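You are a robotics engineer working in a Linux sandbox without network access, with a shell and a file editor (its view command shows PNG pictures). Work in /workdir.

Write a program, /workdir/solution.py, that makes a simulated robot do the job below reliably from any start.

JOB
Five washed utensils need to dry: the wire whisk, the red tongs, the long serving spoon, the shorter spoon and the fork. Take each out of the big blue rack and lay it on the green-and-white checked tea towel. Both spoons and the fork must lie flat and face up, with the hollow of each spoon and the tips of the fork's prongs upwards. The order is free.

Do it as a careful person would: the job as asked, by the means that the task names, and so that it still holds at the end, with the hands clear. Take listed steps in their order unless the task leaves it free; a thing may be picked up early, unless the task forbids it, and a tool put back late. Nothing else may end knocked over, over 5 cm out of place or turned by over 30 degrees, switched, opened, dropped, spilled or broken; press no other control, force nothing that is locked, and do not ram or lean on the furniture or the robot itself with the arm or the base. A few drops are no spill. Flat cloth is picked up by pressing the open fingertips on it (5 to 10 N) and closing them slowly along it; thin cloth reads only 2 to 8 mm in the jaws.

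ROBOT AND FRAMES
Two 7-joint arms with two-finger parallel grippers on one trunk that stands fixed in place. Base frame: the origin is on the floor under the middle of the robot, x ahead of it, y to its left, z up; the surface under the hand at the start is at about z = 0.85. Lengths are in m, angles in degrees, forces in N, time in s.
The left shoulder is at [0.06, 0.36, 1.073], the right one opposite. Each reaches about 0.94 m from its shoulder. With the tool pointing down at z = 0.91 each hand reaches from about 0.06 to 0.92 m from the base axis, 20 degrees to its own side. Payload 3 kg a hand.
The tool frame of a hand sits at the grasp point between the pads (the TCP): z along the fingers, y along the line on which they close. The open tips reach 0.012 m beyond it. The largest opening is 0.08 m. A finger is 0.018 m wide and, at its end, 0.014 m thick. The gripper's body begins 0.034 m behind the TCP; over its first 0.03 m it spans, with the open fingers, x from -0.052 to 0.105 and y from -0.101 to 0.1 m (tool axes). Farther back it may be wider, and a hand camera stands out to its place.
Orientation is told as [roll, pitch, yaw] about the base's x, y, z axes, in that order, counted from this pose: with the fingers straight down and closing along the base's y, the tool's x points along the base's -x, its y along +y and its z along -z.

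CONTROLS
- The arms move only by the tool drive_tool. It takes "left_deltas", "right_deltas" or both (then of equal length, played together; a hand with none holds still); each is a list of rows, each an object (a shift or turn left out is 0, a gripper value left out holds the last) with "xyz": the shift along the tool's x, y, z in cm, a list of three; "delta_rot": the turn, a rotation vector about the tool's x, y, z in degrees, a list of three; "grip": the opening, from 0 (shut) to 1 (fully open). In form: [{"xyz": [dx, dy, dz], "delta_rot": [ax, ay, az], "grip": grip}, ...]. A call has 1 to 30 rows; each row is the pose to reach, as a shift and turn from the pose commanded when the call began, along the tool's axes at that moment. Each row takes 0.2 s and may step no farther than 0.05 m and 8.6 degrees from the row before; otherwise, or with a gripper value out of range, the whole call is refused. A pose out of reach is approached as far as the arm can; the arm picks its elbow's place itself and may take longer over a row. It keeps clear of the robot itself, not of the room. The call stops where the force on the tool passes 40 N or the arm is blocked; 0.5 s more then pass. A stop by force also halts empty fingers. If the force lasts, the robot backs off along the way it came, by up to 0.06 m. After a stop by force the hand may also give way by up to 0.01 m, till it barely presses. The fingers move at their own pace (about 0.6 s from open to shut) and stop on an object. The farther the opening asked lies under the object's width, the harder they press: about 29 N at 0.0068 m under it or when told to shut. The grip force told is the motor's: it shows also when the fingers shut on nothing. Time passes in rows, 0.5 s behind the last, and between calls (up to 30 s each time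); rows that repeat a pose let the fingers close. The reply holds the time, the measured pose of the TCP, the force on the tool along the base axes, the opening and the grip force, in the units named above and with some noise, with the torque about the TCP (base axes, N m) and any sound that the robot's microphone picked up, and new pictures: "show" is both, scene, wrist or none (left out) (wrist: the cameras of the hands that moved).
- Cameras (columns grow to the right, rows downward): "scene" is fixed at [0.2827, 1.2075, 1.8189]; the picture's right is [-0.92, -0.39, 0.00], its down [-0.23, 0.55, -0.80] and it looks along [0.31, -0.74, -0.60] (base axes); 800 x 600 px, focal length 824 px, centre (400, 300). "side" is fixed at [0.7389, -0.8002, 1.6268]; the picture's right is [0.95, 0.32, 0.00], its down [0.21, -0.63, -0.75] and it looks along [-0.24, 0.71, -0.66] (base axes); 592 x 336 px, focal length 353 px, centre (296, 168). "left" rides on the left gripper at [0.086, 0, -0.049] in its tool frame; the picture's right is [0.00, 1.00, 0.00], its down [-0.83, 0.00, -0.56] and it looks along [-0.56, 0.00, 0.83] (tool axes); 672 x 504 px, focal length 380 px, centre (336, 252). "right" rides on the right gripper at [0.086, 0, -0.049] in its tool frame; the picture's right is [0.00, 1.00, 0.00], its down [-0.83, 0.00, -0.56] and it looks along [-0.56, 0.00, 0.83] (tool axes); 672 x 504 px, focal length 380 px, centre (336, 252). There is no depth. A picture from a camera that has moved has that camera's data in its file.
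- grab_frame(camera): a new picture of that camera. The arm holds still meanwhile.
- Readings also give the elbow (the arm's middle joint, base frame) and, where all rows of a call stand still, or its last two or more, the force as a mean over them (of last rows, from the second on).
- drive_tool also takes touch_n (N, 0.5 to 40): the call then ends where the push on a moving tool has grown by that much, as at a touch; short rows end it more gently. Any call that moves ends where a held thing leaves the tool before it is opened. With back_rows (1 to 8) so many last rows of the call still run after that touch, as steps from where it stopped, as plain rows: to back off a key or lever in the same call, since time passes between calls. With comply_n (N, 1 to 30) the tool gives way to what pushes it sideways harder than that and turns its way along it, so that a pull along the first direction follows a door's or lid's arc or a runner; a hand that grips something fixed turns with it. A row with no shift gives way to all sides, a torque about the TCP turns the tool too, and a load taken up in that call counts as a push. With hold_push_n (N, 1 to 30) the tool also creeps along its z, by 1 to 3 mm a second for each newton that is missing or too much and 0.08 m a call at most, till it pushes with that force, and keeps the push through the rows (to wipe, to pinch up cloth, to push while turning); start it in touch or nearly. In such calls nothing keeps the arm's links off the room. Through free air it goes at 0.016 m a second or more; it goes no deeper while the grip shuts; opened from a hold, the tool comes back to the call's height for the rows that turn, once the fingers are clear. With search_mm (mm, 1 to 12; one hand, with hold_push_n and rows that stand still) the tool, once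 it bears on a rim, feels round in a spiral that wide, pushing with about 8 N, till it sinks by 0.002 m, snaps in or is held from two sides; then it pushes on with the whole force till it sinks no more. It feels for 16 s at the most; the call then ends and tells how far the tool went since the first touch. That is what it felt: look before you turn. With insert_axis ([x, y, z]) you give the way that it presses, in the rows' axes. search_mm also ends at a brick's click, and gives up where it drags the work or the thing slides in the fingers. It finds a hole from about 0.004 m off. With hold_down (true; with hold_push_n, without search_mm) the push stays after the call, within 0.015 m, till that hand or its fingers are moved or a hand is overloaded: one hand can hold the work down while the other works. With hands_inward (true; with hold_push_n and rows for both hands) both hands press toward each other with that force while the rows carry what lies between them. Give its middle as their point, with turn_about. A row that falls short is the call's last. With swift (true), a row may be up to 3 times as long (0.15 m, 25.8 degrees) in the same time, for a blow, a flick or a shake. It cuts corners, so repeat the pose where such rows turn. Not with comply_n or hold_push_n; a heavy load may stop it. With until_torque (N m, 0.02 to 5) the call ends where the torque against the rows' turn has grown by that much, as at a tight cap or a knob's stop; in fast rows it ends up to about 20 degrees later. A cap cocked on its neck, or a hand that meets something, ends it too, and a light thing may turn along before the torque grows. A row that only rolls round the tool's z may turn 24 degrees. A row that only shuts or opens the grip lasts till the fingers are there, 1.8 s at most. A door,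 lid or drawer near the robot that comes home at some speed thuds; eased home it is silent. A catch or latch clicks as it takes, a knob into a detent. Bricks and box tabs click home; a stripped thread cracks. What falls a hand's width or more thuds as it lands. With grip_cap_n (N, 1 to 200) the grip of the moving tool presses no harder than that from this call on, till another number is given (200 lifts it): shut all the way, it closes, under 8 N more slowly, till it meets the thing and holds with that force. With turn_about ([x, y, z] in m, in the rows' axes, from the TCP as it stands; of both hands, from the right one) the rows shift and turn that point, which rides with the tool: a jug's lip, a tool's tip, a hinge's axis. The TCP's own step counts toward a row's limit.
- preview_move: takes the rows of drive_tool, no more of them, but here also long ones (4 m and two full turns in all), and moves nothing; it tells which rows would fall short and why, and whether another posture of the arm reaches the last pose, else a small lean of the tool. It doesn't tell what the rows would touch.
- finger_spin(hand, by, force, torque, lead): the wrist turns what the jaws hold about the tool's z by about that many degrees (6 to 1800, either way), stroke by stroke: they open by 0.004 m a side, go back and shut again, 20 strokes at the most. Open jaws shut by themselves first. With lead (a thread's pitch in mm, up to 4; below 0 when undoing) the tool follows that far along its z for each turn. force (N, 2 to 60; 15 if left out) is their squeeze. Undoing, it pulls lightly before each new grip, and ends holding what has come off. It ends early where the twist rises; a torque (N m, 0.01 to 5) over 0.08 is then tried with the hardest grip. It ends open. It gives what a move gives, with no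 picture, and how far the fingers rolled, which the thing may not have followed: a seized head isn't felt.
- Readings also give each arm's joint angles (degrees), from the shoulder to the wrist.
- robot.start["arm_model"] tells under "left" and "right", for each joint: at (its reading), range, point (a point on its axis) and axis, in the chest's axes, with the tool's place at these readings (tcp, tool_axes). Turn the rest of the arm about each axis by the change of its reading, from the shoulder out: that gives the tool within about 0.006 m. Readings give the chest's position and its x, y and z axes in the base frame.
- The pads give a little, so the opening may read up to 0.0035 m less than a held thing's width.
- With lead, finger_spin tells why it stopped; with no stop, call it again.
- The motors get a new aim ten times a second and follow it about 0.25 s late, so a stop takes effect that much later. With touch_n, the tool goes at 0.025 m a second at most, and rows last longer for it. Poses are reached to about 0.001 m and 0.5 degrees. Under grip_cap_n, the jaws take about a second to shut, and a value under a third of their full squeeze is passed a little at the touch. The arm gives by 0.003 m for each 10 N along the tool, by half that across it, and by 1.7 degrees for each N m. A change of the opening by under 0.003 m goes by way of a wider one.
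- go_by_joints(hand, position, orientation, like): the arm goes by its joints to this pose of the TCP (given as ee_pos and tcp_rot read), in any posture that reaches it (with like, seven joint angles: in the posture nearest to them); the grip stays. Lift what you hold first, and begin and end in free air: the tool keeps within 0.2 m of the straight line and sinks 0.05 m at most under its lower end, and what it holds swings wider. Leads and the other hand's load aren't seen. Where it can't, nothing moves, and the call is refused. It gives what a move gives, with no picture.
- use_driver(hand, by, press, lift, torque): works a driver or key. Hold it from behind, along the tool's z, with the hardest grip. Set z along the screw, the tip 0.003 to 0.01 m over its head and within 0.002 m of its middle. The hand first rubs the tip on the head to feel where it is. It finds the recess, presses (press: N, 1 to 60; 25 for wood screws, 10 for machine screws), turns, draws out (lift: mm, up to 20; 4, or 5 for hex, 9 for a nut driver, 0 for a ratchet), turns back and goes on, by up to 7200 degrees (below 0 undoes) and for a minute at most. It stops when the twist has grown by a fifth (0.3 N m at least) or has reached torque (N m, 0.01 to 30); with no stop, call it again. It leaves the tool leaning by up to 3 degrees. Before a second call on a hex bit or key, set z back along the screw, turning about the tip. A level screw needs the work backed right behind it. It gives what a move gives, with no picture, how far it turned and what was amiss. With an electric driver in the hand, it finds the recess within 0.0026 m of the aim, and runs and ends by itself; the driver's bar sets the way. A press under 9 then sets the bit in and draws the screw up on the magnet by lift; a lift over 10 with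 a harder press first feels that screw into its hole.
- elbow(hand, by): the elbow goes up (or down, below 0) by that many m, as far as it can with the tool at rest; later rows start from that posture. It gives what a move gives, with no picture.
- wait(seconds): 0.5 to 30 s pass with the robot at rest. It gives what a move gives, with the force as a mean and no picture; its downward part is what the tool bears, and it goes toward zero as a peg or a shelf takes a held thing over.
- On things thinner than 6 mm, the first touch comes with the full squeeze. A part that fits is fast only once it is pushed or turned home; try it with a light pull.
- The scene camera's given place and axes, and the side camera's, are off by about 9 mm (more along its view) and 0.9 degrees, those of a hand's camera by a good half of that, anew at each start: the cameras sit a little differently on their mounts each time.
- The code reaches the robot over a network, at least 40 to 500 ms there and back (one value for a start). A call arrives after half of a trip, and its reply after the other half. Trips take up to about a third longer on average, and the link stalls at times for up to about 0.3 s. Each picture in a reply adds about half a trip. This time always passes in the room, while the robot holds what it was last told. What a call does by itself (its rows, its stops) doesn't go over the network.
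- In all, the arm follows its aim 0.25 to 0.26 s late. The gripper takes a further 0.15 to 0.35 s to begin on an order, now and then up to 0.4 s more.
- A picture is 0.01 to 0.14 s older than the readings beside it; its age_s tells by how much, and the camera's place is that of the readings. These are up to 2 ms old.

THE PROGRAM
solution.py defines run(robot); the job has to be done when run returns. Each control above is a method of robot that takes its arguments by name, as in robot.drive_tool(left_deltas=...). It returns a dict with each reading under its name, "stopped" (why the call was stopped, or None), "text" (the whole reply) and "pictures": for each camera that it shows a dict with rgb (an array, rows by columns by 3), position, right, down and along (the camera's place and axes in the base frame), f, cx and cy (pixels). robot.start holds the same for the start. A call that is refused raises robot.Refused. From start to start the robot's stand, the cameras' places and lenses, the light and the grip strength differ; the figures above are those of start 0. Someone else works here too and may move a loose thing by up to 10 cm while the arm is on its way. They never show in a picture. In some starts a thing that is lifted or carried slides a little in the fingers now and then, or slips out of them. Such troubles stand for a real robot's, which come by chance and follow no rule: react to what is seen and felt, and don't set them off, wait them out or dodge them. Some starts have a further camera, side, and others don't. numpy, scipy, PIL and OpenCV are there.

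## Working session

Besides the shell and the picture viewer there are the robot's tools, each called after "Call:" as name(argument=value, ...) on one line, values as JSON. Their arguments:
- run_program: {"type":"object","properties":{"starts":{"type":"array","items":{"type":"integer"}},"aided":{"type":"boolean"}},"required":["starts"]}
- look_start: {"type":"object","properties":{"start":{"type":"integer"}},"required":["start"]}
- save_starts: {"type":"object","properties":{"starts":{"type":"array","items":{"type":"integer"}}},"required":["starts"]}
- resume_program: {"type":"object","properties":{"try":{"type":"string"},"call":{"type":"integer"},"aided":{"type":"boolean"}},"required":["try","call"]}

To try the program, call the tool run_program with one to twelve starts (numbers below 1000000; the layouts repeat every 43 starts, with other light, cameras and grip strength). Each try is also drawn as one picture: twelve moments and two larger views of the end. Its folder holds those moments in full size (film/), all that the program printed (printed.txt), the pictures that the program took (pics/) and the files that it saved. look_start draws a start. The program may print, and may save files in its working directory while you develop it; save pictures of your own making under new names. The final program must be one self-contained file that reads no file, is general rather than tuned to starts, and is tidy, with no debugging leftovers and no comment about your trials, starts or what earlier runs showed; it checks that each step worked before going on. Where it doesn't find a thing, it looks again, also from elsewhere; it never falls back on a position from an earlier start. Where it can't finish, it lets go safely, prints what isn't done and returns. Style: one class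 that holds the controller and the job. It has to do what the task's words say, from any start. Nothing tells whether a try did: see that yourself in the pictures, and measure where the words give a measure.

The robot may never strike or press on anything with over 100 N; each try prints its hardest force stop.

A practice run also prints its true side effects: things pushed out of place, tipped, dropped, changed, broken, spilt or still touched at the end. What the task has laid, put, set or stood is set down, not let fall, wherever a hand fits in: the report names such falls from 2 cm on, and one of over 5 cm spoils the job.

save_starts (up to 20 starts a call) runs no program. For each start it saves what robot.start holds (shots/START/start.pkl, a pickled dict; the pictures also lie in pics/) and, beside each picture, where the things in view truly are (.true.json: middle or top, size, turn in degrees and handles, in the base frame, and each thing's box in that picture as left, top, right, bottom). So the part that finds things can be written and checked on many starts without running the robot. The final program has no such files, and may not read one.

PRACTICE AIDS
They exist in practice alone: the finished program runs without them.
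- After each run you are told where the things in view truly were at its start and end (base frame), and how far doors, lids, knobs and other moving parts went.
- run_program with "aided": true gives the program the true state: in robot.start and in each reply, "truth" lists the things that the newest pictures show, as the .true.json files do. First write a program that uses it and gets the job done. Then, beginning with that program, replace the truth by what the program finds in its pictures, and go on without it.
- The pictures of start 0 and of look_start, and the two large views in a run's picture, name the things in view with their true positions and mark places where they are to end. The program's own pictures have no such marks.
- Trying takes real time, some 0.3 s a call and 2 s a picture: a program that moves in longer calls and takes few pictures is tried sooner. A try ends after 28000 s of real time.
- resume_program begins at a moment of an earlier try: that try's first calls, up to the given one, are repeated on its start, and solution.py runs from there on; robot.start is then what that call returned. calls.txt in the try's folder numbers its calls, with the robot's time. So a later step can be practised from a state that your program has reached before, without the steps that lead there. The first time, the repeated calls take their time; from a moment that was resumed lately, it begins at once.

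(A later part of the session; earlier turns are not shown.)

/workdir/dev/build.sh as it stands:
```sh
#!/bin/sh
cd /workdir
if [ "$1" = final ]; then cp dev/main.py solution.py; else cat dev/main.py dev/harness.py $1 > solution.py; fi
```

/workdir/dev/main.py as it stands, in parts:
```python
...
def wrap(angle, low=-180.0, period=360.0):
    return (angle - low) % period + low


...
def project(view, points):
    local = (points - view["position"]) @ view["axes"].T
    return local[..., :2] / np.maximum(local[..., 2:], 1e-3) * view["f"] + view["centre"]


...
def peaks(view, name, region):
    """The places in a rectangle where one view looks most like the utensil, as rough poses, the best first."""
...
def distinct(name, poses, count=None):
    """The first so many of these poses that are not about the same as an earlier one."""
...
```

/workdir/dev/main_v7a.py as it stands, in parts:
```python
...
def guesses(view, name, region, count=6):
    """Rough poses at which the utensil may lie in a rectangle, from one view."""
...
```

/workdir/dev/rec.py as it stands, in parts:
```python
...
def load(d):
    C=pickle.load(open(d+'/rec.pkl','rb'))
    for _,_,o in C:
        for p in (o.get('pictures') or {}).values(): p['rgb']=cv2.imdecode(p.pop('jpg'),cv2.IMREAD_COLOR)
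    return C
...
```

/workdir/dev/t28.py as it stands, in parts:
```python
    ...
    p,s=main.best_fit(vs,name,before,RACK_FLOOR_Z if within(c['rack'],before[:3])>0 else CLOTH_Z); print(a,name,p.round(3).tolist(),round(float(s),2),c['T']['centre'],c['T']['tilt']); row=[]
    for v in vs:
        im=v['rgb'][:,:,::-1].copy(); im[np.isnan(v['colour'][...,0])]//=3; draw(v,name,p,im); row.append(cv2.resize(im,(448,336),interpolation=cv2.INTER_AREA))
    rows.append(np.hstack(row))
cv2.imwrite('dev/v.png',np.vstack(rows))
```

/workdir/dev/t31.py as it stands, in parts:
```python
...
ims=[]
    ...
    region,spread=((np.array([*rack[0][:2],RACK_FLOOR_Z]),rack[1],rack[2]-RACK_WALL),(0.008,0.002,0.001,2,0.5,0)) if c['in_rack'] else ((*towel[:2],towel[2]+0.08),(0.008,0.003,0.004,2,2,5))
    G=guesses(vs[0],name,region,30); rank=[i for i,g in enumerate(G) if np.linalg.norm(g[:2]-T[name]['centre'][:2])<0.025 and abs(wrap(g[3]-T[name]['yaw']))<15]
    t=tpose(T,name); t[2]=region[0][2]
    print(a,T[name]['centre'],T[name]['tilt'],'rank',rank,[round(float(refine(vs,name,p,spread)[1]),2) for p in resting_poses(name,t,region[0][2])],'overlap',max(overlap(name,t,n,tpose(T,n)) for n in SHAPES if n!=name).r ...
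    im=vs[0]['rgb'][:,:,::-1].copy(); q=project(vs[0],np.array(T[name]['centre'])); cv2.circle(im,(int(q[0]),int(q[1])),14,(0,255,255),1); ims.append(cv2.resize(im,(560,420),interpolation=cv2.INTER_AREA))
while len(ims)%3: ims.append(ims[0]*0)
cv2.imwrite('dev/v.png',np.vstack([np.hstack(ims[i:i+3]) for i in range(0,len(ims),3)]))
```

```bash
cd /workdir; cat dev/cases.py; python3 - <<'E'
import re
s=open('dev/t31.py').read()
s=s.replace("G=guesses(vs[0],name,region,30); rank=[i for i,g in enumerate(G) if np.linalg.norm(g[:2]-T[name]['centre'][:2])<0.025 and abs(wrap(g[3]-T[name]['yaw']))<15]",
"rank=[[i for i,g in enumerate(distinct(name,peaks(v,name,region),40)) if np.linalg.norm(g[:2]-T[name]['centre'][:2])<0.025 and abs(wrap(g[3]-T[name]['yaw']))<15] for v in vs]")
s=s.replace("""    im=vs[0]['rgb'][:,:,::-1].copy(); q=project(vs[0],np.array(T[name]['centre'])); cv2.circle(im,(int(q[0]),int(q[1])),14,(0,255,255),1); ims.append(cv2.resize(im,(560,420),interpolation=cv2.INTER_AREA))
while len(ims)%3: ims.append(ims[0]*0)
cv2.imwrite('dev/v.png',np.vstack([np.hstack(ims[i:i+3]) for i in range(0,len(ims),3)]))""",
"""    for v in vs:
        im=v['rgb'][:,:,::-1].copy(); q=project(v,np.array(T[name]['centre'])); cv2.circle(im,(int(q[0]),int(q[1])),14,(0,255,255),1); ims.append(im)
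cv2.imwrite('dev/v.png',np.vstack([np.hstack(ims[i:i+2]) for i in range(0,len(ims),2)]))""")
open('dev/t31.py','w').write(s)
E
OMP_NUM_THREADS=1 nohup python3 dev/t31.py 026_start22:144:se 026_start35:152:se 026_start39:175:se > /tmp/t31.out 2>&1 &
dev/build.sh final
```

```text
# cache of recorded inspects: python3 dev/cases.py  -> dev/cases.pkl
import sys,glob,os; sys.path.insert(0,'dev')
from rec import *
import main,re
from main import *
def pack(v): return dict({k:v[k] for k in ('position','axes','f','centre')},jpg=cv2.imencode('.jpg',v['rgb'],[cv2.IMWRITE_JPEG_QUALITY,97,cv2.IMWRITE_JPEG_SAMPLING_FACTOR,cv2.IMWRITE_JPEG_SAMPLING_FACTOR_444])[1],nan=np.packbits(np.isnan(v['colour'][...,0])))
def unpack(p):
    rgb=cv2.imdecode(p['jpg'],1); c=make_view(dict(rgb=rgb,position=0,right=0,down=0,along=0,f=0,cx=0,cy=0))['colour'].astype(np.float32)
    c[np.unpackbits(p['nan']).reshape(504,672)>0]=np.nan; return dict(p,colour=c,rgb=rgb)
if __name__=='__main__':
  for d in sys.argv[1:]:
    if not os.path.exists(d+'/rec.pkl'): continue
    L=open(d+'/log.txt').read(); V,info=views(d); out=[]; plain={}
    for c,name in re.findall(r'\[(\d+)\] inspect \((.*?)\)',L):
        fits=re.findall(rf'\[{c}\]   fit {name} \(\[(.*?)\] (\S+)\)',L)
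        if len(fits)<2: continue
        vs=[v for v in V if v['call']<=int(c)][-3:]
        if name not in vs[-1]['truth']: continue
        T=vs[-1]['truth'][name]; before=np.array(eval(max(fits[:2],key=lambda f:float(f[1]))[0]))
        N=[n for n in pickle.load(open(d+'/notes.pkl','rb')) if n[0]<=vs[0]['call'] and name in n[3]]
        if N:
            b=N[-1][3][name]; b=b[0] if isinstance(b,tuple) else b
            if np.linalg.norm(b[:2]-before[:2])<0.04: before=b
        real=np.linalg.norm(before[:2]-T['centre'][:2])<0.04
        key=(name,real,*np.round(before[:2]/0.02).astype(int),T['tilt']//30); plain[key]=plain.get(key,0)+1
        if plain[key]>1: continue
        out.append(dict(run=d[5:],call=int(c),name=name,before=before,real=real,T=T,rack=info['rack'],towel=info['towel'],views=[pack(v) for v in vs]))
    os.makedirs('/tmp/cases',exist_ok=True); pickle.dump(out,open('/tmp/cases/'+d[5:]+'.pkl','wb')); print(d,len(out),sum(not o['real'] for o in out),end='; ')
```

Call:
run_program(starts=[100,101,102,103])

```text
start 100: the program ran to its end; ended at 478 s after 218 calls; force stops 0; side effects: none; picture: runs/027_start100/film.png
truly, at the start (base frame, m): whisk middle [0.63, -0.43, 0.89], turned -90.0 degrees; checked tea towel middle [0.474, 0.05, 0.858]; tongs middle [0.575, -0.425, 0.878], turned -90.0 degrees; serving spoon middle [0.49, -0.43, 0.874], turned -90.0 degrees; spoon middle [0.42, -0.43, 0.872], turned -90.0 degrees; fork middle [0.35, -0.43, 0.874], turned -90.0 degrees; tumbler middle [0.79, 0.1, 0.896], turned -90.0 degrees; espresso cup middle [0.78, -0.05, 0.878], turned -110.0 degrees; mug middle [0.83, 0.252, 0.897], turned -90.0 degrees; blue cup rack middle [0.49, -0.45, 0.901], turned -90.0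 degrees; wine glass middle [0.84, -0.16, 0.952], turned -90.0 degrees; red sink plug middle [0.96, 0.12, 0.866], turned -90.0 degrees; milk pan middle [0.63, 0.49, 0.899], turned 90.0 degrees; black sink plug middle [0.96, 0.03, 0.866], turned -90.0 degrees
truly, at the end (base frame, m): whisk middle [0.483, -0.093, 0.877], turned -175.0 degrees; checked tea towel middle [0.473, 0.051, 0.855]; tongs middle [0.479, 0.076, 0.867], turned 8.0 degrees; serving spoon middle [0.45, 0.204, 0.862], turned 6.0 degrees; spoon middle [0.423, 0.161, 0.86], turned -174.0 degrees; fork middle [0.448, -0.046, 0.862], turned -174.0 degrees; blue cup rack middle [0.49, -0.45, 0.901], turned -90.0 degrees; tea-stained mug middle [0.562, 0.61, 0.897], turned 85.0 degrees
truly, parts that move: middle bench drawer slides from 0 (shut) to 400 (open) mm: 0 at the start, 0 to 0 on the way, 0 at the end; spray bottle trigger turns from 0 (shut) to 20 (open) degrees: -0 at the start, -0 to -0 on the way, -0 at the end
All five utensils lie on the towel.

start 101: the program ran to its end; ended at 421 s after 231 calls; force stops 0; side effects: none; picture: runs/027_start101/film.png
truly, at the start (base frame, m): whisk middle [0.68, -0.28, 0.89], turned -90.0 degrees; checked tea towel middle [0.524, 0.2, 0.858]; tongs middle [0.625, -0.275, 0.878], turned -90.0 degrees; serving spoon middle [0.54, -0.28, 0.874], turned -90.0 degrees; spoon middle [0.47, -0.28, 0.872], turned -90.0 degrees; fork middle [0.4, -0.28, 0.874], turned -90.0 degrees; blue cup rack middle [0.54, -0.3, 0.901], turned -90.0 degrees; tumbler middle [0.84, 0.25, 0.896], turned -90.0 degrees; espresso cup middle [0.83, 0.1, 0.878], turned -110.0 degrees; mug middle [0.88, 0.402, 0.897], turned -90.0 degrees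; wine glass middle [0.89, -0.01, 0.952], turned -90.0 degrees; milk pan middle [0.68, 0.64, 0.899], turned 90.0 degrees
truly, at the end (base frame, m): whisk middle [0.537, 0.056, 0.878], turned -173.0 degrees; checked tea towel middle [0.525, 0.195, 0.856]; tongs middle [0.516, 0.221, 0.868], turned 7.0 degrees; serving spoon middle [0.527, 0.108, 0.862], turned 5.0 degrees; spoon middle [0.473, 0.342, 0.86], turned 5.0 degrees; fork middle [0.474, 0.308, 0.862], turned -173.0 degrees; blue cup rack middle [0.54, -0.3, 0.901], turned -90.0 degrees
truly, parts that move: middle bench drawer slides from 0 (shut) to 400 (open) mm: 0 at the start, 0 to 0 on the way, 0 at the end; right bench drawer slides from 0 (shut) to 400 (open) mm: 0 at the start, 0 to 0 on the way, 0 at the end; spray bottle trigger turns from 0 (shut) to 20 (open) degrees: -0 at the start, -0 to -0 on the way, -0 at the end
All five utensils lie on the towel.

start 102: the program ran to its end; ended at 498 s after 229 calls; force stops 0; side effects: none; picture: runs/027_start102/film.png
truly, at the start (base frame, m): whisk middle [0.63, -0.48, 0.89], turned -90.0 degrees; checked tea towel middle [0.474, 0.0, 0.858]; tongs middle [0.575, -0.475, 0.878], turned -90.0 degrees; serving spoon middle [0.49, -0.48, 0.874], turned -90.0 degrees; spoon middle [0.42, -0.48, 0.872], turned -90.0 degrees; fork middle [0.35, -0.48, 0.874], turned -90.0 degrees; blue cup rack middle [0.49, -0.5, 0.901], turned -90.0 degrees; tumbler middle [0.79, 0.05, 0.896], turned -90.0 degrees; right bench drawer middle [0.418, -0.483, 0.713], slid to 0.0 (shut 0.0, open 0.4)
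truly, at the end (base frame, m): whisk middle [0.456, 0.158, 0.877], turned -173.0 degrees; checked tea towel middle [0.474, 0.0, 0.855]; tongs middle [0.463, 0.024, 0.868], turned 7.0 degrees; serving spoon middle [0.48, -0.139, 0.863], turned 5.0 degrees; spoon middle [0.45, -0.096, 0.86], turned -174.0 degrees; fork middle [0.49, 0.125, 0.862], turned -173.0 degrees; blue cup rack middle [0.49, -0.5, 0.901], turned -90.0 degrees; tea-stained mug middle [0.562, 0.56, 0.897], turned 85.0 degrees
truly, parts that move: right bench drawer slides from 0 (shut) to 400 (open) mm: 0 at the start, 0 to 0 on the way, 0 at the end; middle bench drawer slides from 0 (shut) to 400 (open) mm: 0 at the start, 0 to 0 on the way, 0 at the end; spray bottle trigger turns from 0 (shut) to 20 (open) degrees: -0 at the start, -0 to -0 on the way, -0 at the end; left bench drawer slides from 0 (shut) to 400 (open) mm: 0 at the start, 0 to 0 on the way, 0 at the end
All five utensils lie on the towel.

start 103: the program ran to its end; ended at 481 s after 219 calls; force stops 0; side effects: none; picture: runs/027_start103/film.png
truly, at the start (base frame, m): whisk middle [0.63, -0.43, 0.89], turned -90.0 degrees; checked tea towel middle [0.474, 0.05, 0.858]; tongs middle [0.575, -0.425, 0.878], turned -90.0 degrees; serving spoon middle [0.49, -0.43, 0.874], turned -90.0 degrees; spoon middle [0.42, -0.43, 0.872], turned -90.0 degrees; fork middle [0.35, -0.43, 0.874], turned -90.0 degrees; blue cup rack middle [0.49, -0.45, 0.901], turned -90.0 degrees; tumbler middle [0.79, 0.1, 0.896], turned -90.0 degrees; wine glass middle [0.84, -0.16, 0.952], turned -90.0 degrees; spray bottle trigger middle [0.97, -0.484, 1.075], turned to -0.0 degrees (shut 0.0, open 20.0);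 mug middle [0.83, 0.252, 0.897], turned -90.0 degrees; milk pan middle [0.63, 0.49, 0.899], turned 90.0 degrees; used side plate middle [0.86, -0.3, 0.86], turned -90.0 degrees; espresso cup middle [0.78, -0.05, 0.878], turned -110.0 degrees; saucer middle [0.825, -0.576, 0.879], turned -89.0 degrees; saucer middle [0.825, -0.575, 0.872], turned -78.0 degrees
truly, at the end (base frame, m): whisk middle [0.49, -0.093, 0.877], turned -174.0 degrees; checked tea towel middle [0.473, 0.051, 0.855]; tongs middle [0.468, 0.073, 0.867], turned 8.0 degrees; serving spoon middle [0.452, 0.206, 0.862], turned 6.0 degrees; spoon middle [0.429, 0.164, 0.861], turned -175.0 degrees; fork middle [0.454, -0.046, 0.863], turned -174.0 degrees; blue cup rack middle [0.49, -0.45, 0.901], turned -90.0 degrees; tea-stained mug middle [0.562, 0.61, 0.897], turned 85.0 degrees
truly, parts that move: spray bottle trigger turns from 0 (shut) to 20 (open) degrees: -0 at the start, -0 to -0 on the way, -0 at the end; middle bench drawer slides from 0 (shut) to 400 (open) mm: 0 at the start, 0 to 0 on the way, 0 at the end; right bench drawer slides from 0 (shut) to 400 (open) mm: 0 at the start, 0 to 0 on the way, 0 at the end; left bench drawer slides from 0 (shut) to 400 (open) mm: 0 at the start, 0 to 0 on the way, 0 at the end
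All five utensils lie on the towel.
```

View /workdir/runs/027_start100/film.png

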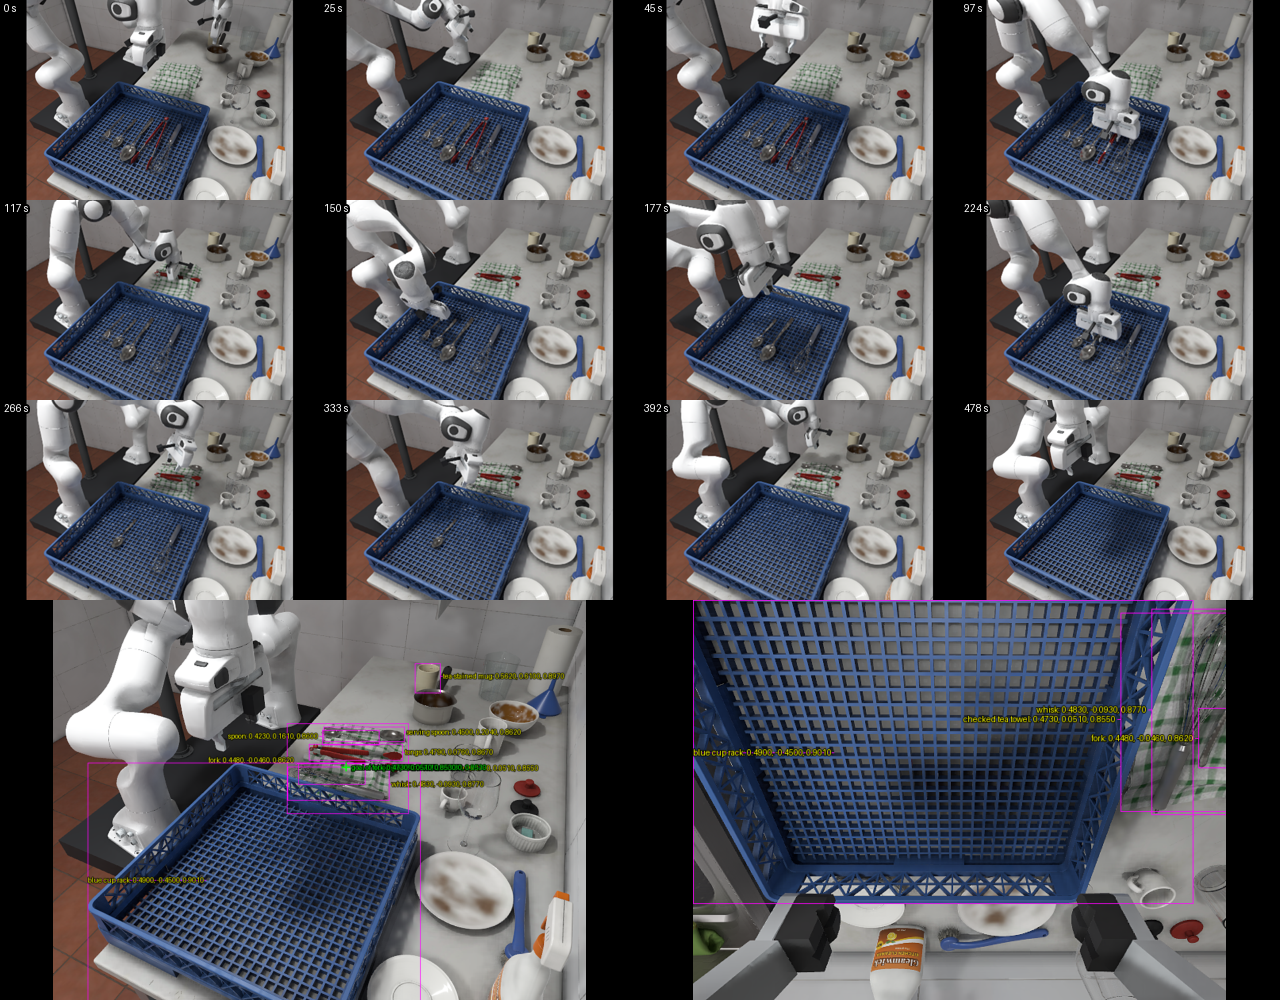

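```bash
cd /workdir; cat /tmp/t31.out; ls runs/027_start100 runs/027_start100/film; ls runs/027_start100/pics | tail -5
```

```text
Traceback (most recent call last):
  File "/workdir/dev/t31.py", line 5, in <module>
    d,k,n=a.split(':'); c=[c for c in pickle.load(open(f'/tmp/cases2/{d}.pkl','rb')) if c['call']==int(k) and c['name'].startswith(n)][0]
                          ~~~~~~~~~~~~~~~~~~~~~~~~~~~~~~~~~~~~~~~~~~~~~~~~~~~~~~~~~~~~~~~~~~~~~~~~~~~~~~~~~~~~~~~~~~~~~~~~~~~~~~~~~~~~^^^
IndexError: list index out of range
runs/027_start100:
calls.txt
film
film.png
pics
printed.txt
solution.py

runs/027_start100/film:
00_0s.png
01_25s.png
02_45s.png
03_97s.png
04_117s.png
05_150s.png
06_177s.png
07_224s.png
08_266s.png
09_333s.png
10_392s.png
11_478s.png
248_right.png
252_right.json
252_right.png
255_right.json
255_right.png
```

View /workdir/dev/v.png

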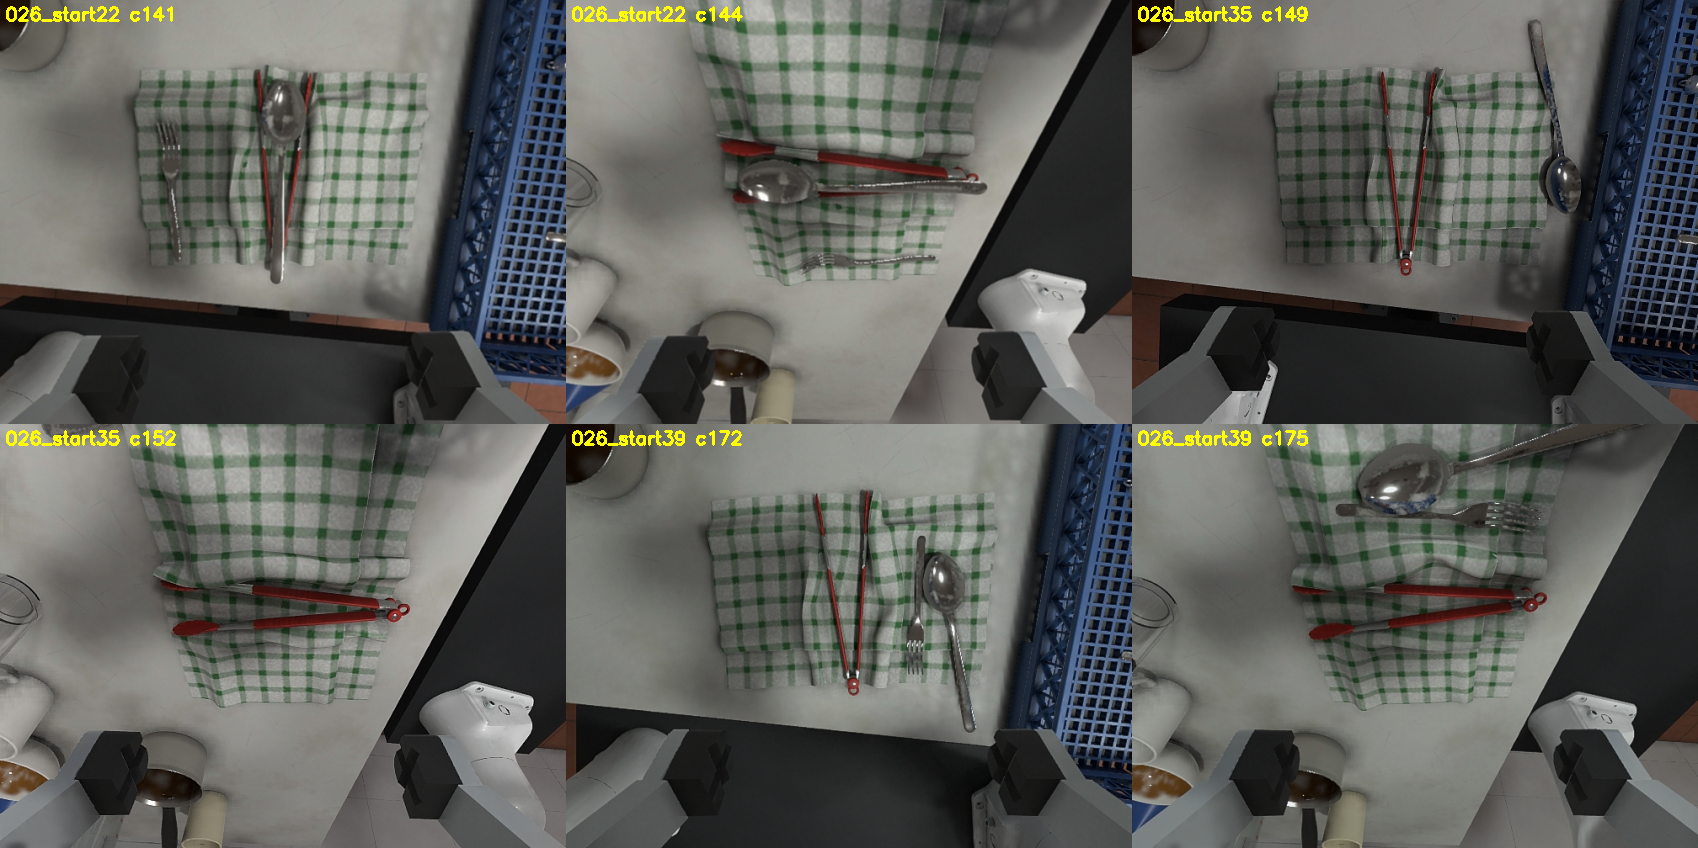

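```bash
cd /workdir; python3 - <<'E'
import pickle
for d in ['026_start22','026_start35','026_start39']:
    print(d,[(c['call'],c['name'][:2],'I' if c['in_rack'] else 'O') for c in pickle.load(open(f'/tmp/cases2/{d}.pkl','rb'))])
E
cat runs/027_start100/pics/255_right.json | head -c 600; echo; tail -5 runs/027_start100/calls.txt | cut -c1-200
cat > dev/endview.py <<'E'
# the last top view of the towel in each try -> dev/v.png
import sys,glob,json,cv2,numpy as np
ims=[]
for d in [d for a in sys.argv[1:] for d in sorted(glob.glob('runs/'+a+'*'))]:
    best=None
    for f in sorted(glob.glob(d+'/pics/*_right.json'),key=lambda f:int(f.split('/')[-1].split('_')[0])):
        j=json.load(open(f))
        if j['position'][2]>1.28 and j['position'][1]>-0.12: best=f
    im=cv2.imread(best[:-4]+'png')[40:400,120:560]; cv2.putText(im,d[5:],(4,16),0,0.55,(0,255,255),2); ims.append(im)
while len(ims)%4: ims.append(ims[0]*0)
cv2.imwrite('dev/v.png',np.vstack([np.hstack(ims[i:i+4]) for i in range(0,len(ims),4)]))
E
python3 dev/endview.py 027
```

```text
026_start22 [(47, 'to', 'I'), (47, 'fo', 'I'), (47, 'se', 'I'), (47, 'wh', 'I'), (139, 'se', 'I'), (139, 'sp', 'I'), (145, 'se', 'O'), (145, 'wh', 'O'), (145, 'sp', 'O'), (170, 'se', 'I'), (170, 'wh', 'I'), (170, 'sp', 'I'), (176, 'se', 'O'), (176, 'wh', 'O'), (176, 'sp', 'O'), (215, 'sp', 'I'), (237, 'sp', 'O'), (275, 'sp', 'I'), (281, 'sp', 'O'), (325, 'se', 'I'), (331, 'se', 'O'), (367, 'se', 'I'), (373, 'se', 'O'), (454, 'wh', 'I'), (460, 'wh', 'O'), (524, 'wh', 'I'), (530, 'wh', 'O')]
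026_start35 [(79, 'fo', 'I'), (79, 'se', 'I'), (105, 'fo', 'I'), (137, 'se', 'I'), (153, 'fo', 'O'), (153, 'se', 'O'), (178, 'fo', 'I'), (178, 'se', 'I'), (184, 'fo', 'O'), (184, 'se', 'O'), (450, 'se', 'I'), (466, 'se', 'O'), (493, 'se', 'I'), (509, 'se', 'O'), (547, 'se', 'I'), (553, 'se', 'O')]
026_start39 [(47, 'to', 'I'), (47, 'wh', 'I'), (109, 'fo', 'I'), (109, 'se', 'I'), (109, 'sp', 'I'), (170, 'se', 'I'), (176, 'se', 'O'), (176, 'wh', 'O'), (176, 'sp', 'O'), (200, 'se', 'I'), (200, 'wh', 'I'), (200, 'sp', 'I'), (206, 'se', 'O'), (206, 'wh', 'O'), (206, 'sp', 'O'), (259, 'wh', 'I'), (280, 'wh', 'I')]
{"position": [0.3952, -0.025, 1.0778], "right": [-0.9944, -0.1057, -0.0008], "down": [-0.0715, 0.6666, 0.742], "along": [-0.0778, 0.738, -0.6704], "f": 380.3, "cx": 336.0, "cy": 252.0, "age_s": 0.043}
214 465.8 s grab_frame
215 471.2 s drive_tool
216 472.7 s wait
217 473.1 s grab_frame
218 478.0 s drive_tool
```

```bash
cd /workdir; cp dev/v.png dev/v2.png; OMP_NUM_THREADS=1 python3 dev/t31.py 026_start22:145:se 026_start35:153:se 026_start39:176:se
```

```text
026_start22:145:se [0.448, -0.002, 0.885] 4 rank [[0], [0]] [0.85, 0.64] overlap 0.95
026_start35:153:se [0.563, -0.13, 0.861] 14 rank [[6], []] [0.62, 0.58] overlap 0.0
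026_start39:176:se [0.357, -0.152, 0.862] 1 rank [[2], []] [0.69, 0.62] overlap 0.0
```

View /workdir/dev/v2.png

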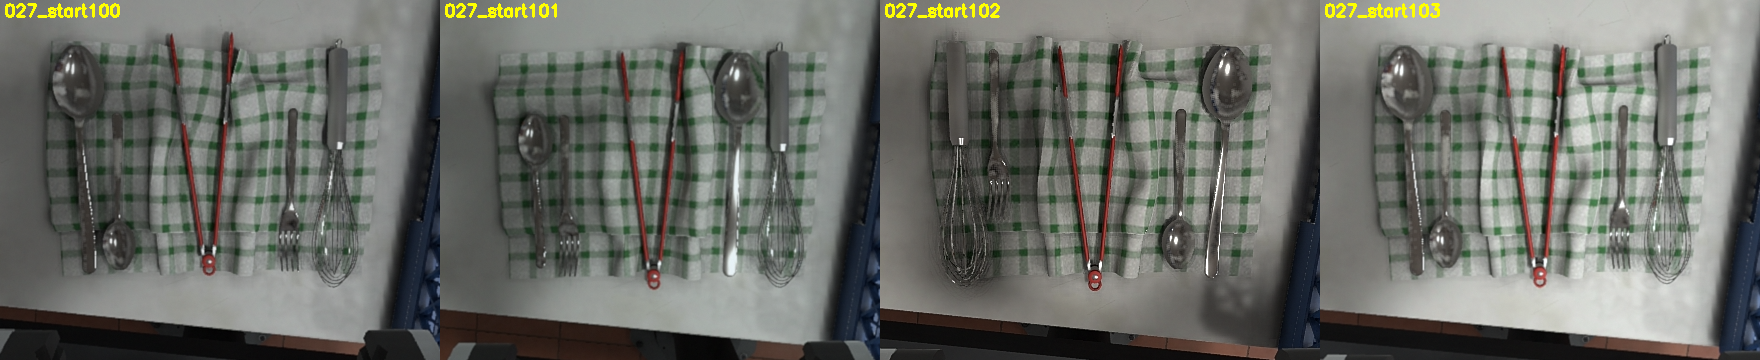

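```bash
cd /workdir; cat dev/t27.py; cat dev/rec.py; cat dev/exp12.py; for f in runs/026_*/log.txt runs/022_*/log.txt runs/023_*/log.txt; do python3 - $f <<'E'
import re,sys,numpy as np
L=open(sys.argv[1]).read(); out=[]
for c,name,res in re.findall(r'\[(\d+)\] inspect \((.*?)\) -> None (\w+)',L):
    fits=re.findall(rf'\[{c}\]   fit {name} \(\[(.*?)\] (\S+)\) true \[(.*?)\]',L)
    if not fits: continue
    p,s,t=max(fits,key=lambda f:float(f[1])); p=np.array(eval(p)); t=np.array(eval(t)); d=np.linalg.norm(p[:2]-t[:2])
    if d>0.02 or float(s)<0.62: out.append(f"{c}{name[:2]}{'F' if d>0.02 else 'T'}{float(s):.2f}{'' if res=='LOST' else '+'}")
print(sys.argv[1][5:-8],' '.join(out))
E
done
```

```text
# inspect benchmark: t27.py part "dict of globals" ...
import sys,glob; sys.path.insert(0,'dev')
from cases import *
C=[c for f in sorted(glob.glob('/tmp/cases/*.pkl')) for c in pickle.load(open(f,'rb'))]
for arg in sys.argv[1:]:
    vars(main).update(eval(arg)); R=[]
    for c in C:
        name,before=c['name'],c['before']; vs=[unpack(v) for v in c['views']]
        for v in vs[1:]: hide_walls(v,c['rack'],spine(name,before)[-20])
        p,s=main.best_fit(vs,name,before,RACK_FLOOR_Z if within(c['rack'],before[:3])>0 else CLOTH_Z); R.append((c,p,s))
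    real=[r for r in R if r[0]['real']]; false=[r for r in R if not r[0]['real']]
    tag=lambda c:f"{c['run'][1:3]}_{c['run'][9:]}:{c['call']}{c['name'][:2]}"
    print(arg,len(real),'real; quartiles',np.percentile([s for _,_,s in real],[10,25,50,75]).round(2),'lowest',[f'{tag(c)} {s:.2f}' for c,p,s in sorted(real,key=lambda r:r[2])[:6]])
    print('   wrong',[f"{tag(c)} {tilt(p):.0f}/{c['T']['tilt']} {s:.2f}" for c,p,s in real if c['name'] in FACE_UP and abs(tilt(p)-c['T']['tilt'])>20])
    print('  ',len(false),'false; highest',[f'{tag(c)} {s:.2f}' for c,p,s in sorted(false,key=lambda r:-r[2])[:7]],flush=True)
import pickle,cv2,numpy as np
def load(d):
    C=pickle.load(open(d+'/rec.pkl','rb'))
    for _,_,o in C:
        for p in (o.get('pictures') or {}).values(): p['rgb']=cv2.imdecode(p.pop('jpg'),cv2.IMREAD_COLOR)
    return C
def pics(d):
    out=[]; last=None
    for i,(n,kw,o) in enumerate(load(d)):
        if n=='grab_frame':
            p=o['pictures'][kw['camera']]; p.update(call=i,cam=kw['camera'],state=last,truth={t['name']:t for t in o.get('truth') or []}); out.append(p)
        elif 'right_ee_pos' in o: last=o
    return out
def views(d):
    "list of (call, view, state, truth so far)"
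    import main
    N=pickle.load(open(d+'/notes.pkl','rb')); info=[n[2] for n in N if n[2].get('rack') is not None]
    info=info[0] if info else dict(mount=np.zeros(6),rack=None,towel=None)
    out=[]; last=None; T={}
    for i,(n,kw,o) in enumerate(load(d)):
        T=dict(T,**{t['name']:t for t in o.get('truth') or []})
        if n=='grab_frame':
            class R:
                start=last
                def wait(**k): return last
                def grab_frame(**k): return o
            j=main.DryingJob(R); j.mount=info['mount']; v=j.picture(); v.update(call=i,state=last,truth=T,rgb=o['pictures']['right']['rgb']); out.append(v)
        elif 'right_ee_pos' in o: last=o
    return out,info
def tpose(T,n,z=None):
    import main
    t=T[n]; c=np.array(t['centre'][:2])
    if n=='tongs': c=c-0.014*main.heading(t['yaw']+90)[:2]
    return np.array([*c,z or (0.863 if t['centre'][2]>0.869 and n!='whisk' or t['centre'][2]>0.886 else 0.851),t['yaw'],0,0])
def draw(view, name, pose, im, col=(0,255,255)):
    from main import sections,frame,project
    shape=sections(name); A=frame(pose); mid=pose[:3]+shape[:,:3]@A.T
    n=np.cross(A[:,0],mid-view['position']); n/=np.linalg.norm(n,axis=1,keepdims=True)
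    e=np.linalg.norm(n@A[:,1:]*shape[:,3:5],axis=1,keepdims=True); k=im.shape[1]/view['colour'].shape[1]
    for sg in (-1,1):
        for p in (project(view,mid+sg*n*e)+0.5)*k:
            if abs(p).max()<5000: cv2.circle(im,(int(p[0]),int(p[1])),1,col,-1)

# practice: let utensils fall at a random place on their real way, and let the program recover
def _run(robot):
    LIMIT[0] = 1500
    job = DryingJob(robot); rnd = np.random.default_rng(int(robot.start['right_ee_pos'][0] * 1e4) + SEED); left = [None]; tried = set()
    take_over = job.take_over; drive = robot.drive_tool
    def taking(name, along, facing):
        if name not in tried and rnd.random() < CHANCE[name]: left[0] = int(rnd.integers(2, 30)); log('DROP', name, left[0])
        tried.add(name); out = take_over(name, along, facing); left[0] = None
        return out
    def driving(**kw):
        rows = kw.get('right_deltas')
        if left[0] is not None and rows and 'touch_n' not in kw:
            if left[0] < len(rows):
                kw['right_deltas'] = rows[:left[0]] + [dict(rows[min(left[0] + k, len(rows) - 1)], grip=0.5) for k in range(3)]; left[0] = None
                out = drive(**kw); out['stopped'] = 'dropped on purpose'; return out
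            left[0] -= len(rows)
        return drive(**kw)
    job.take_over = taking; robot.drive_tool = driving
    job.run()
SEED = 0
CHANCE = {'tongs': 0.3, 'fork': 0.5, 'serving spoon': 0.6, 'whisk': 0.4, 'spoon': 0.7}
026_start11 
026_start18 
026_start22 153seF0.35 163seF0.46 184seT0.45 193seF0.33 245seF0.36 268seF0.31 289seF0.44 339seF0.40 356seF0.32 381seT0.57+ 408seF0.38 418seF0.31 439seF0.40 468seF0.36 478seF0.50+ 507seF0.36 516seF0.32 538seT0.42 564seF0.40 574seF0.45
026_start3 242seT0.62+
026_start35 161seF0.41 171seF0.43 192seF0.50+ 229seF0.49 253seF0.32 275seF0.54+ 312seF0.40 328seF0.34 349seF0.61+ 389seF0.40 413seF0.34 434seF0.49+ 476seF0.51+ 517seF0.46 540seF0.34 561seF0.30 571seT0.49+
026_start39 184seF0.38 193seF0.34 421seF0.39 430seF0.31 502seF0.40 524seF0.33 545seT0.61+
026_start40 
026_start41 
022_start30 
022_start34 
022_start35 447seF0.51+
022_start36 
022_start37 
022_start38 
023_start18 259seF0.30 270seF0.34 291seT0.42 301seF0.31 345seF0.32 357seF0.33 378seF0.43 388seF0.33 423seF0.31 435seF0.32 456seT0.45 466seF0.32
023_start22 
023_start3 
023_start30 
023_start35 
023_start36 
```

```bash
cd /workdir; cat dev/t32.py; grep -h -E "^\[(192|275|349|434|476|571)\]   fit" runs/026_start35/log.txt | sort -t']' -k1,1 -s | awk '{print}' | python3 -c "
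import sys,re,collections
B=collections.defaultdict(list)
for l in sys.stdin:
    m=re.match(r'\[(\d+)\]   fit .*? \(\[(.*?)\] (\S+)\) true (.*)',l); B[m[1]].append((float(m[3]),m[2],m[4]))
for k,v in B.items(): print(k,max(v))
"; python3 dev/t32.py 026_start35:192 026_start35:275 026_start35:349 026_start22:478
```

```text
# overlay of the poses noted before a call on the picture of that call: run:call ...
import sys; sys.path.insert(0,'dev')
from cases import *
tiles=[]
for arg in sys.argv[1:]:
    run,call=arg.split(':'); call=int(call); V,info=views('runs/'+run); N=pickle.load(open('runs/'+run+'/notes.pkl','rb'))
    v=[v for v in V if v['call']<=call][-1]; poses=[n[3] for n in N if n[0]<=call and n[1]!='search'][-1]
    im=np.clip(np.exp(np.nan_to_num(v['colour']))-12,0,255).astype(np.uint8)[...,::-1].copy()
    for n,p in poses.items():
        for q in project(v,skin(n,p)[:2*len(sections(n))])[::2]: cv2.circle(im,tuple(int(x) for x in np.clip(q,-9999,9999)),1,(0,255,255),-1)
    cv2.putText(im,arg,(5,20),0,0.6,(0,255,255),2); tiles.append(im)
while len(tiles)%2: tiles.append(tiles[0]*0)
cv2.imwrite('dev/v.png',np.vstack([np.hstack(tiles[i:i+2]) for i in range(0,len(tiles),2)]))
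192 (0.4966, '0.428,-0.1792,0.8486,8.3,-2.1,0.4', '[0.563, -0.13, 0.861] -163.0 14')
275 (0.5419, '0.4286,-0.181,0.847,8.4,-2.7,0.7', '[0.563, -0.13, 0.861] -163.0 14')
349 (0.6138, '0.3822,-0.1834,0.8682,5.4,-10.6,156.', '[0.563, -0.13, 0.861] -163.0 14')
434 (0.4948, '0.4307,-0.1759,0.8521,9.6,-3.6,4.9', '[0.566, -0.13, 0.861] -173.0 14')
476 (0.5058, '0.4298,-0.177,0.8455,11.2,-0.1,25.8', '[0.566, -0.131, 0.861] -173.0 14')
571 (0.4872, '0.5531,-0.1095,0.8524,198.5,-1.5,22.1', '[0.559, -0.099, 0.863] -168.0 16')
```

View /workdir/dev/v.png

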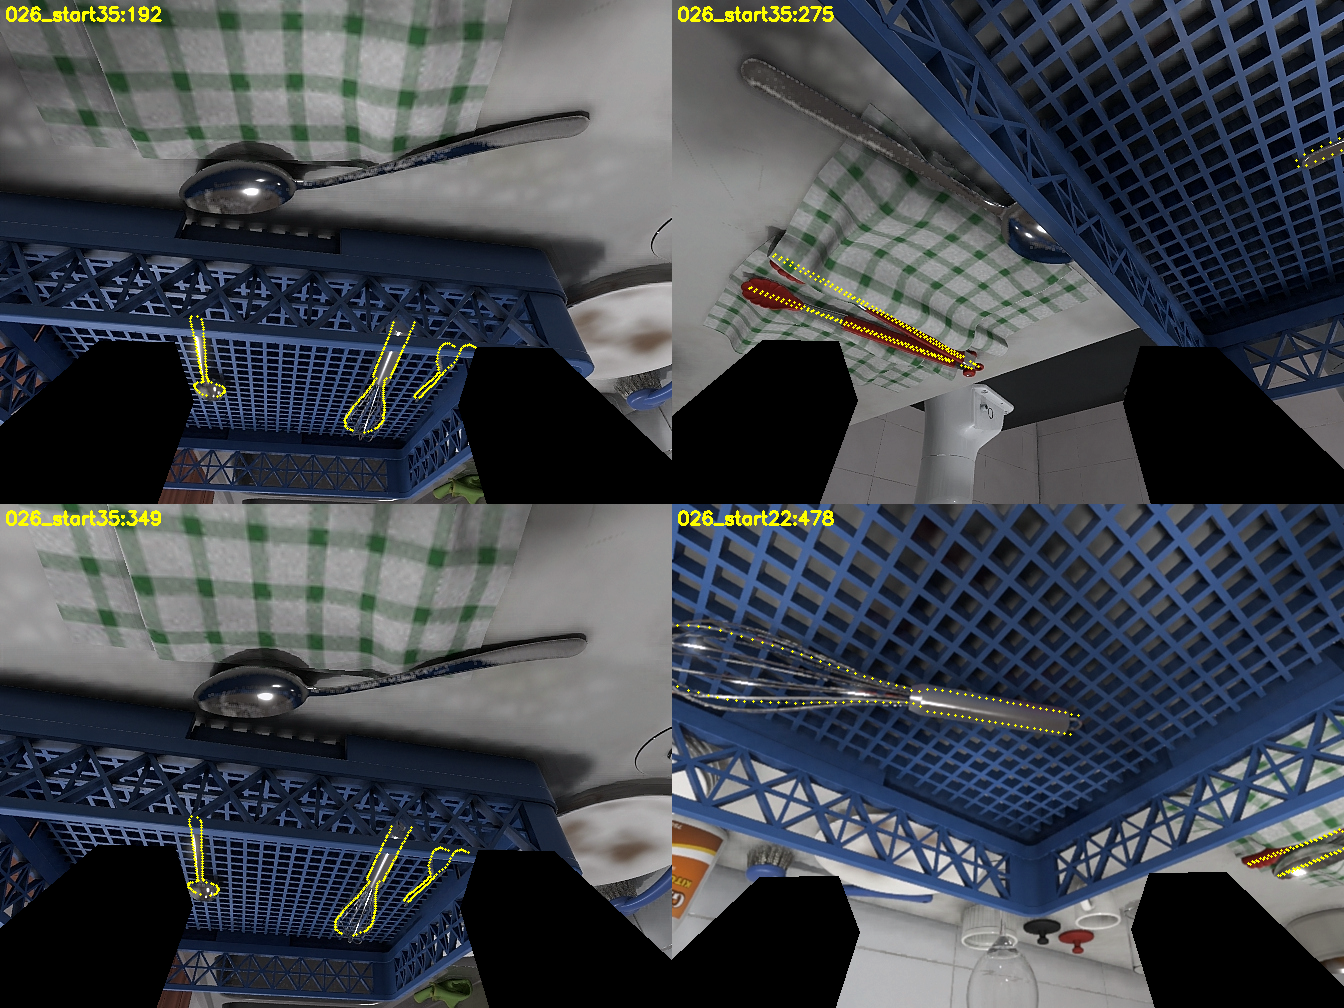

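```bash
cd /workdir; for r in 026_start22:478 026_start22:184 026_start22:538 026_start22:381 022_start35:447 023_start18:291 023_start18:456 026_start39:545; do grep -h -E "^\[${r#*:}\]   fit" runs/${r%:*}/log.txt | python3 -c "
import sys,re,collections
B=collections.defaultdict(list)
for l in sys.stdin:
    m=re.match(r'\[(\d+)\]   fit .*? \(\[(.*?)\] (\S+)\) true (.*)',l); B[m[1]].append((float(m[3]),m[2],m[4]))
for k,v in B.items(): print('$r',max(v))
"; done; grep -h find_rack runs/026_start22/log.txt runs/022_start35/log.txt runs/023_start18/log.txt| cut -c1-120; ls /tmp/cases | tr '\n' ' '; OMP_NUM_THREADS=1 python3 dev/cases.py runs/026_* runs/022_start35 runs/023_start18 runs/023_start22
```

```text
026_start22:478 (0.4971, '0.6639,-0.4873,0.8845,126.5,-9.,220.6', '[0.45, -0.011, 0.886] 8.0 4')
026_start22:184 (0.4461, '0.4531,-0.0185,0.8769,5.8,-8.1,148.5', '[0.448, -0.002, 0.885] 3.0 4')
026_start22:538 (0.4213, '0.4623,-0.0236,0.9169,179.8,10.4,155.5', '[0.45, -0.011, 0.886] 8.0 4')
026_start22:381 (0.5709, '0.4453,-0.0193,0.8576,2.7,-3.2,-34.9', '[0.45, -0.011, 0.885] 8.0 4')
022_start35:447 (0.5118, '0.4572,-0.2647,0.9056,274.5,9.1,191.7', '[0.437, -0.284, 0.919] -72.0 160')
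023_start18:291 (0.4215, '0.5145,0.0382,0.8897,104.8,23.6,-12.3', '[0.507, 0.044, 0.909] 97.0 160')
023_start18:456 (0.4543, '0.5168,0.0372,0.9144,102.6,16.6,182.1', '[0.507, 0.044, 0.909] 97.0 160')
026_start39:545 (0.6099, '0.3532,-0.153,0.8501,18.9,-2.5,4.1', '[0.357, -0.152, 0.862] 20.0 1')
[25] find_rack () -> None ([0.486,-0.501,0.952] 0 [0.25,0.25]) 25.9s
[25] find_rack () -> None ([0.489,-0.452,0.952] -90 [0.25,0.25]) 30.1s
[25] find_rack () -> None ([0.538,-0.301,0.952] -90 [0.25,0.25]) 28.3s
014_start13.pkl 014_start16.pkl 014_start17.pkl 014_start3.pkl 015_start18.pkl 015_start19.pkl 016_start19.pkl 017_start20.pkl 017_start21.pkl 017_start22.pkl 018_start23.pkl 018_start24.pkl 018_start25.pkl 019_start27.pkl 019_start28.pkl 019_start29.pkl 019_start30.pkl 019_start31.pkl 019_start32.pkl 019_start33.pkl 019_start34.pkl 019_start35.pkl runs/026_start11 13 0; runs/026_start18 6 0; runs/026_start22 13 9; runs/026_start3 5 0; runs/026_start35 16 12; runs/026_start39 10 3; runs/026_start40 7 0; runs/026_start41 8 0; runs/022_start35 10 0; runs/023_start18 10 6; runs/023_start22 9 0; 
```

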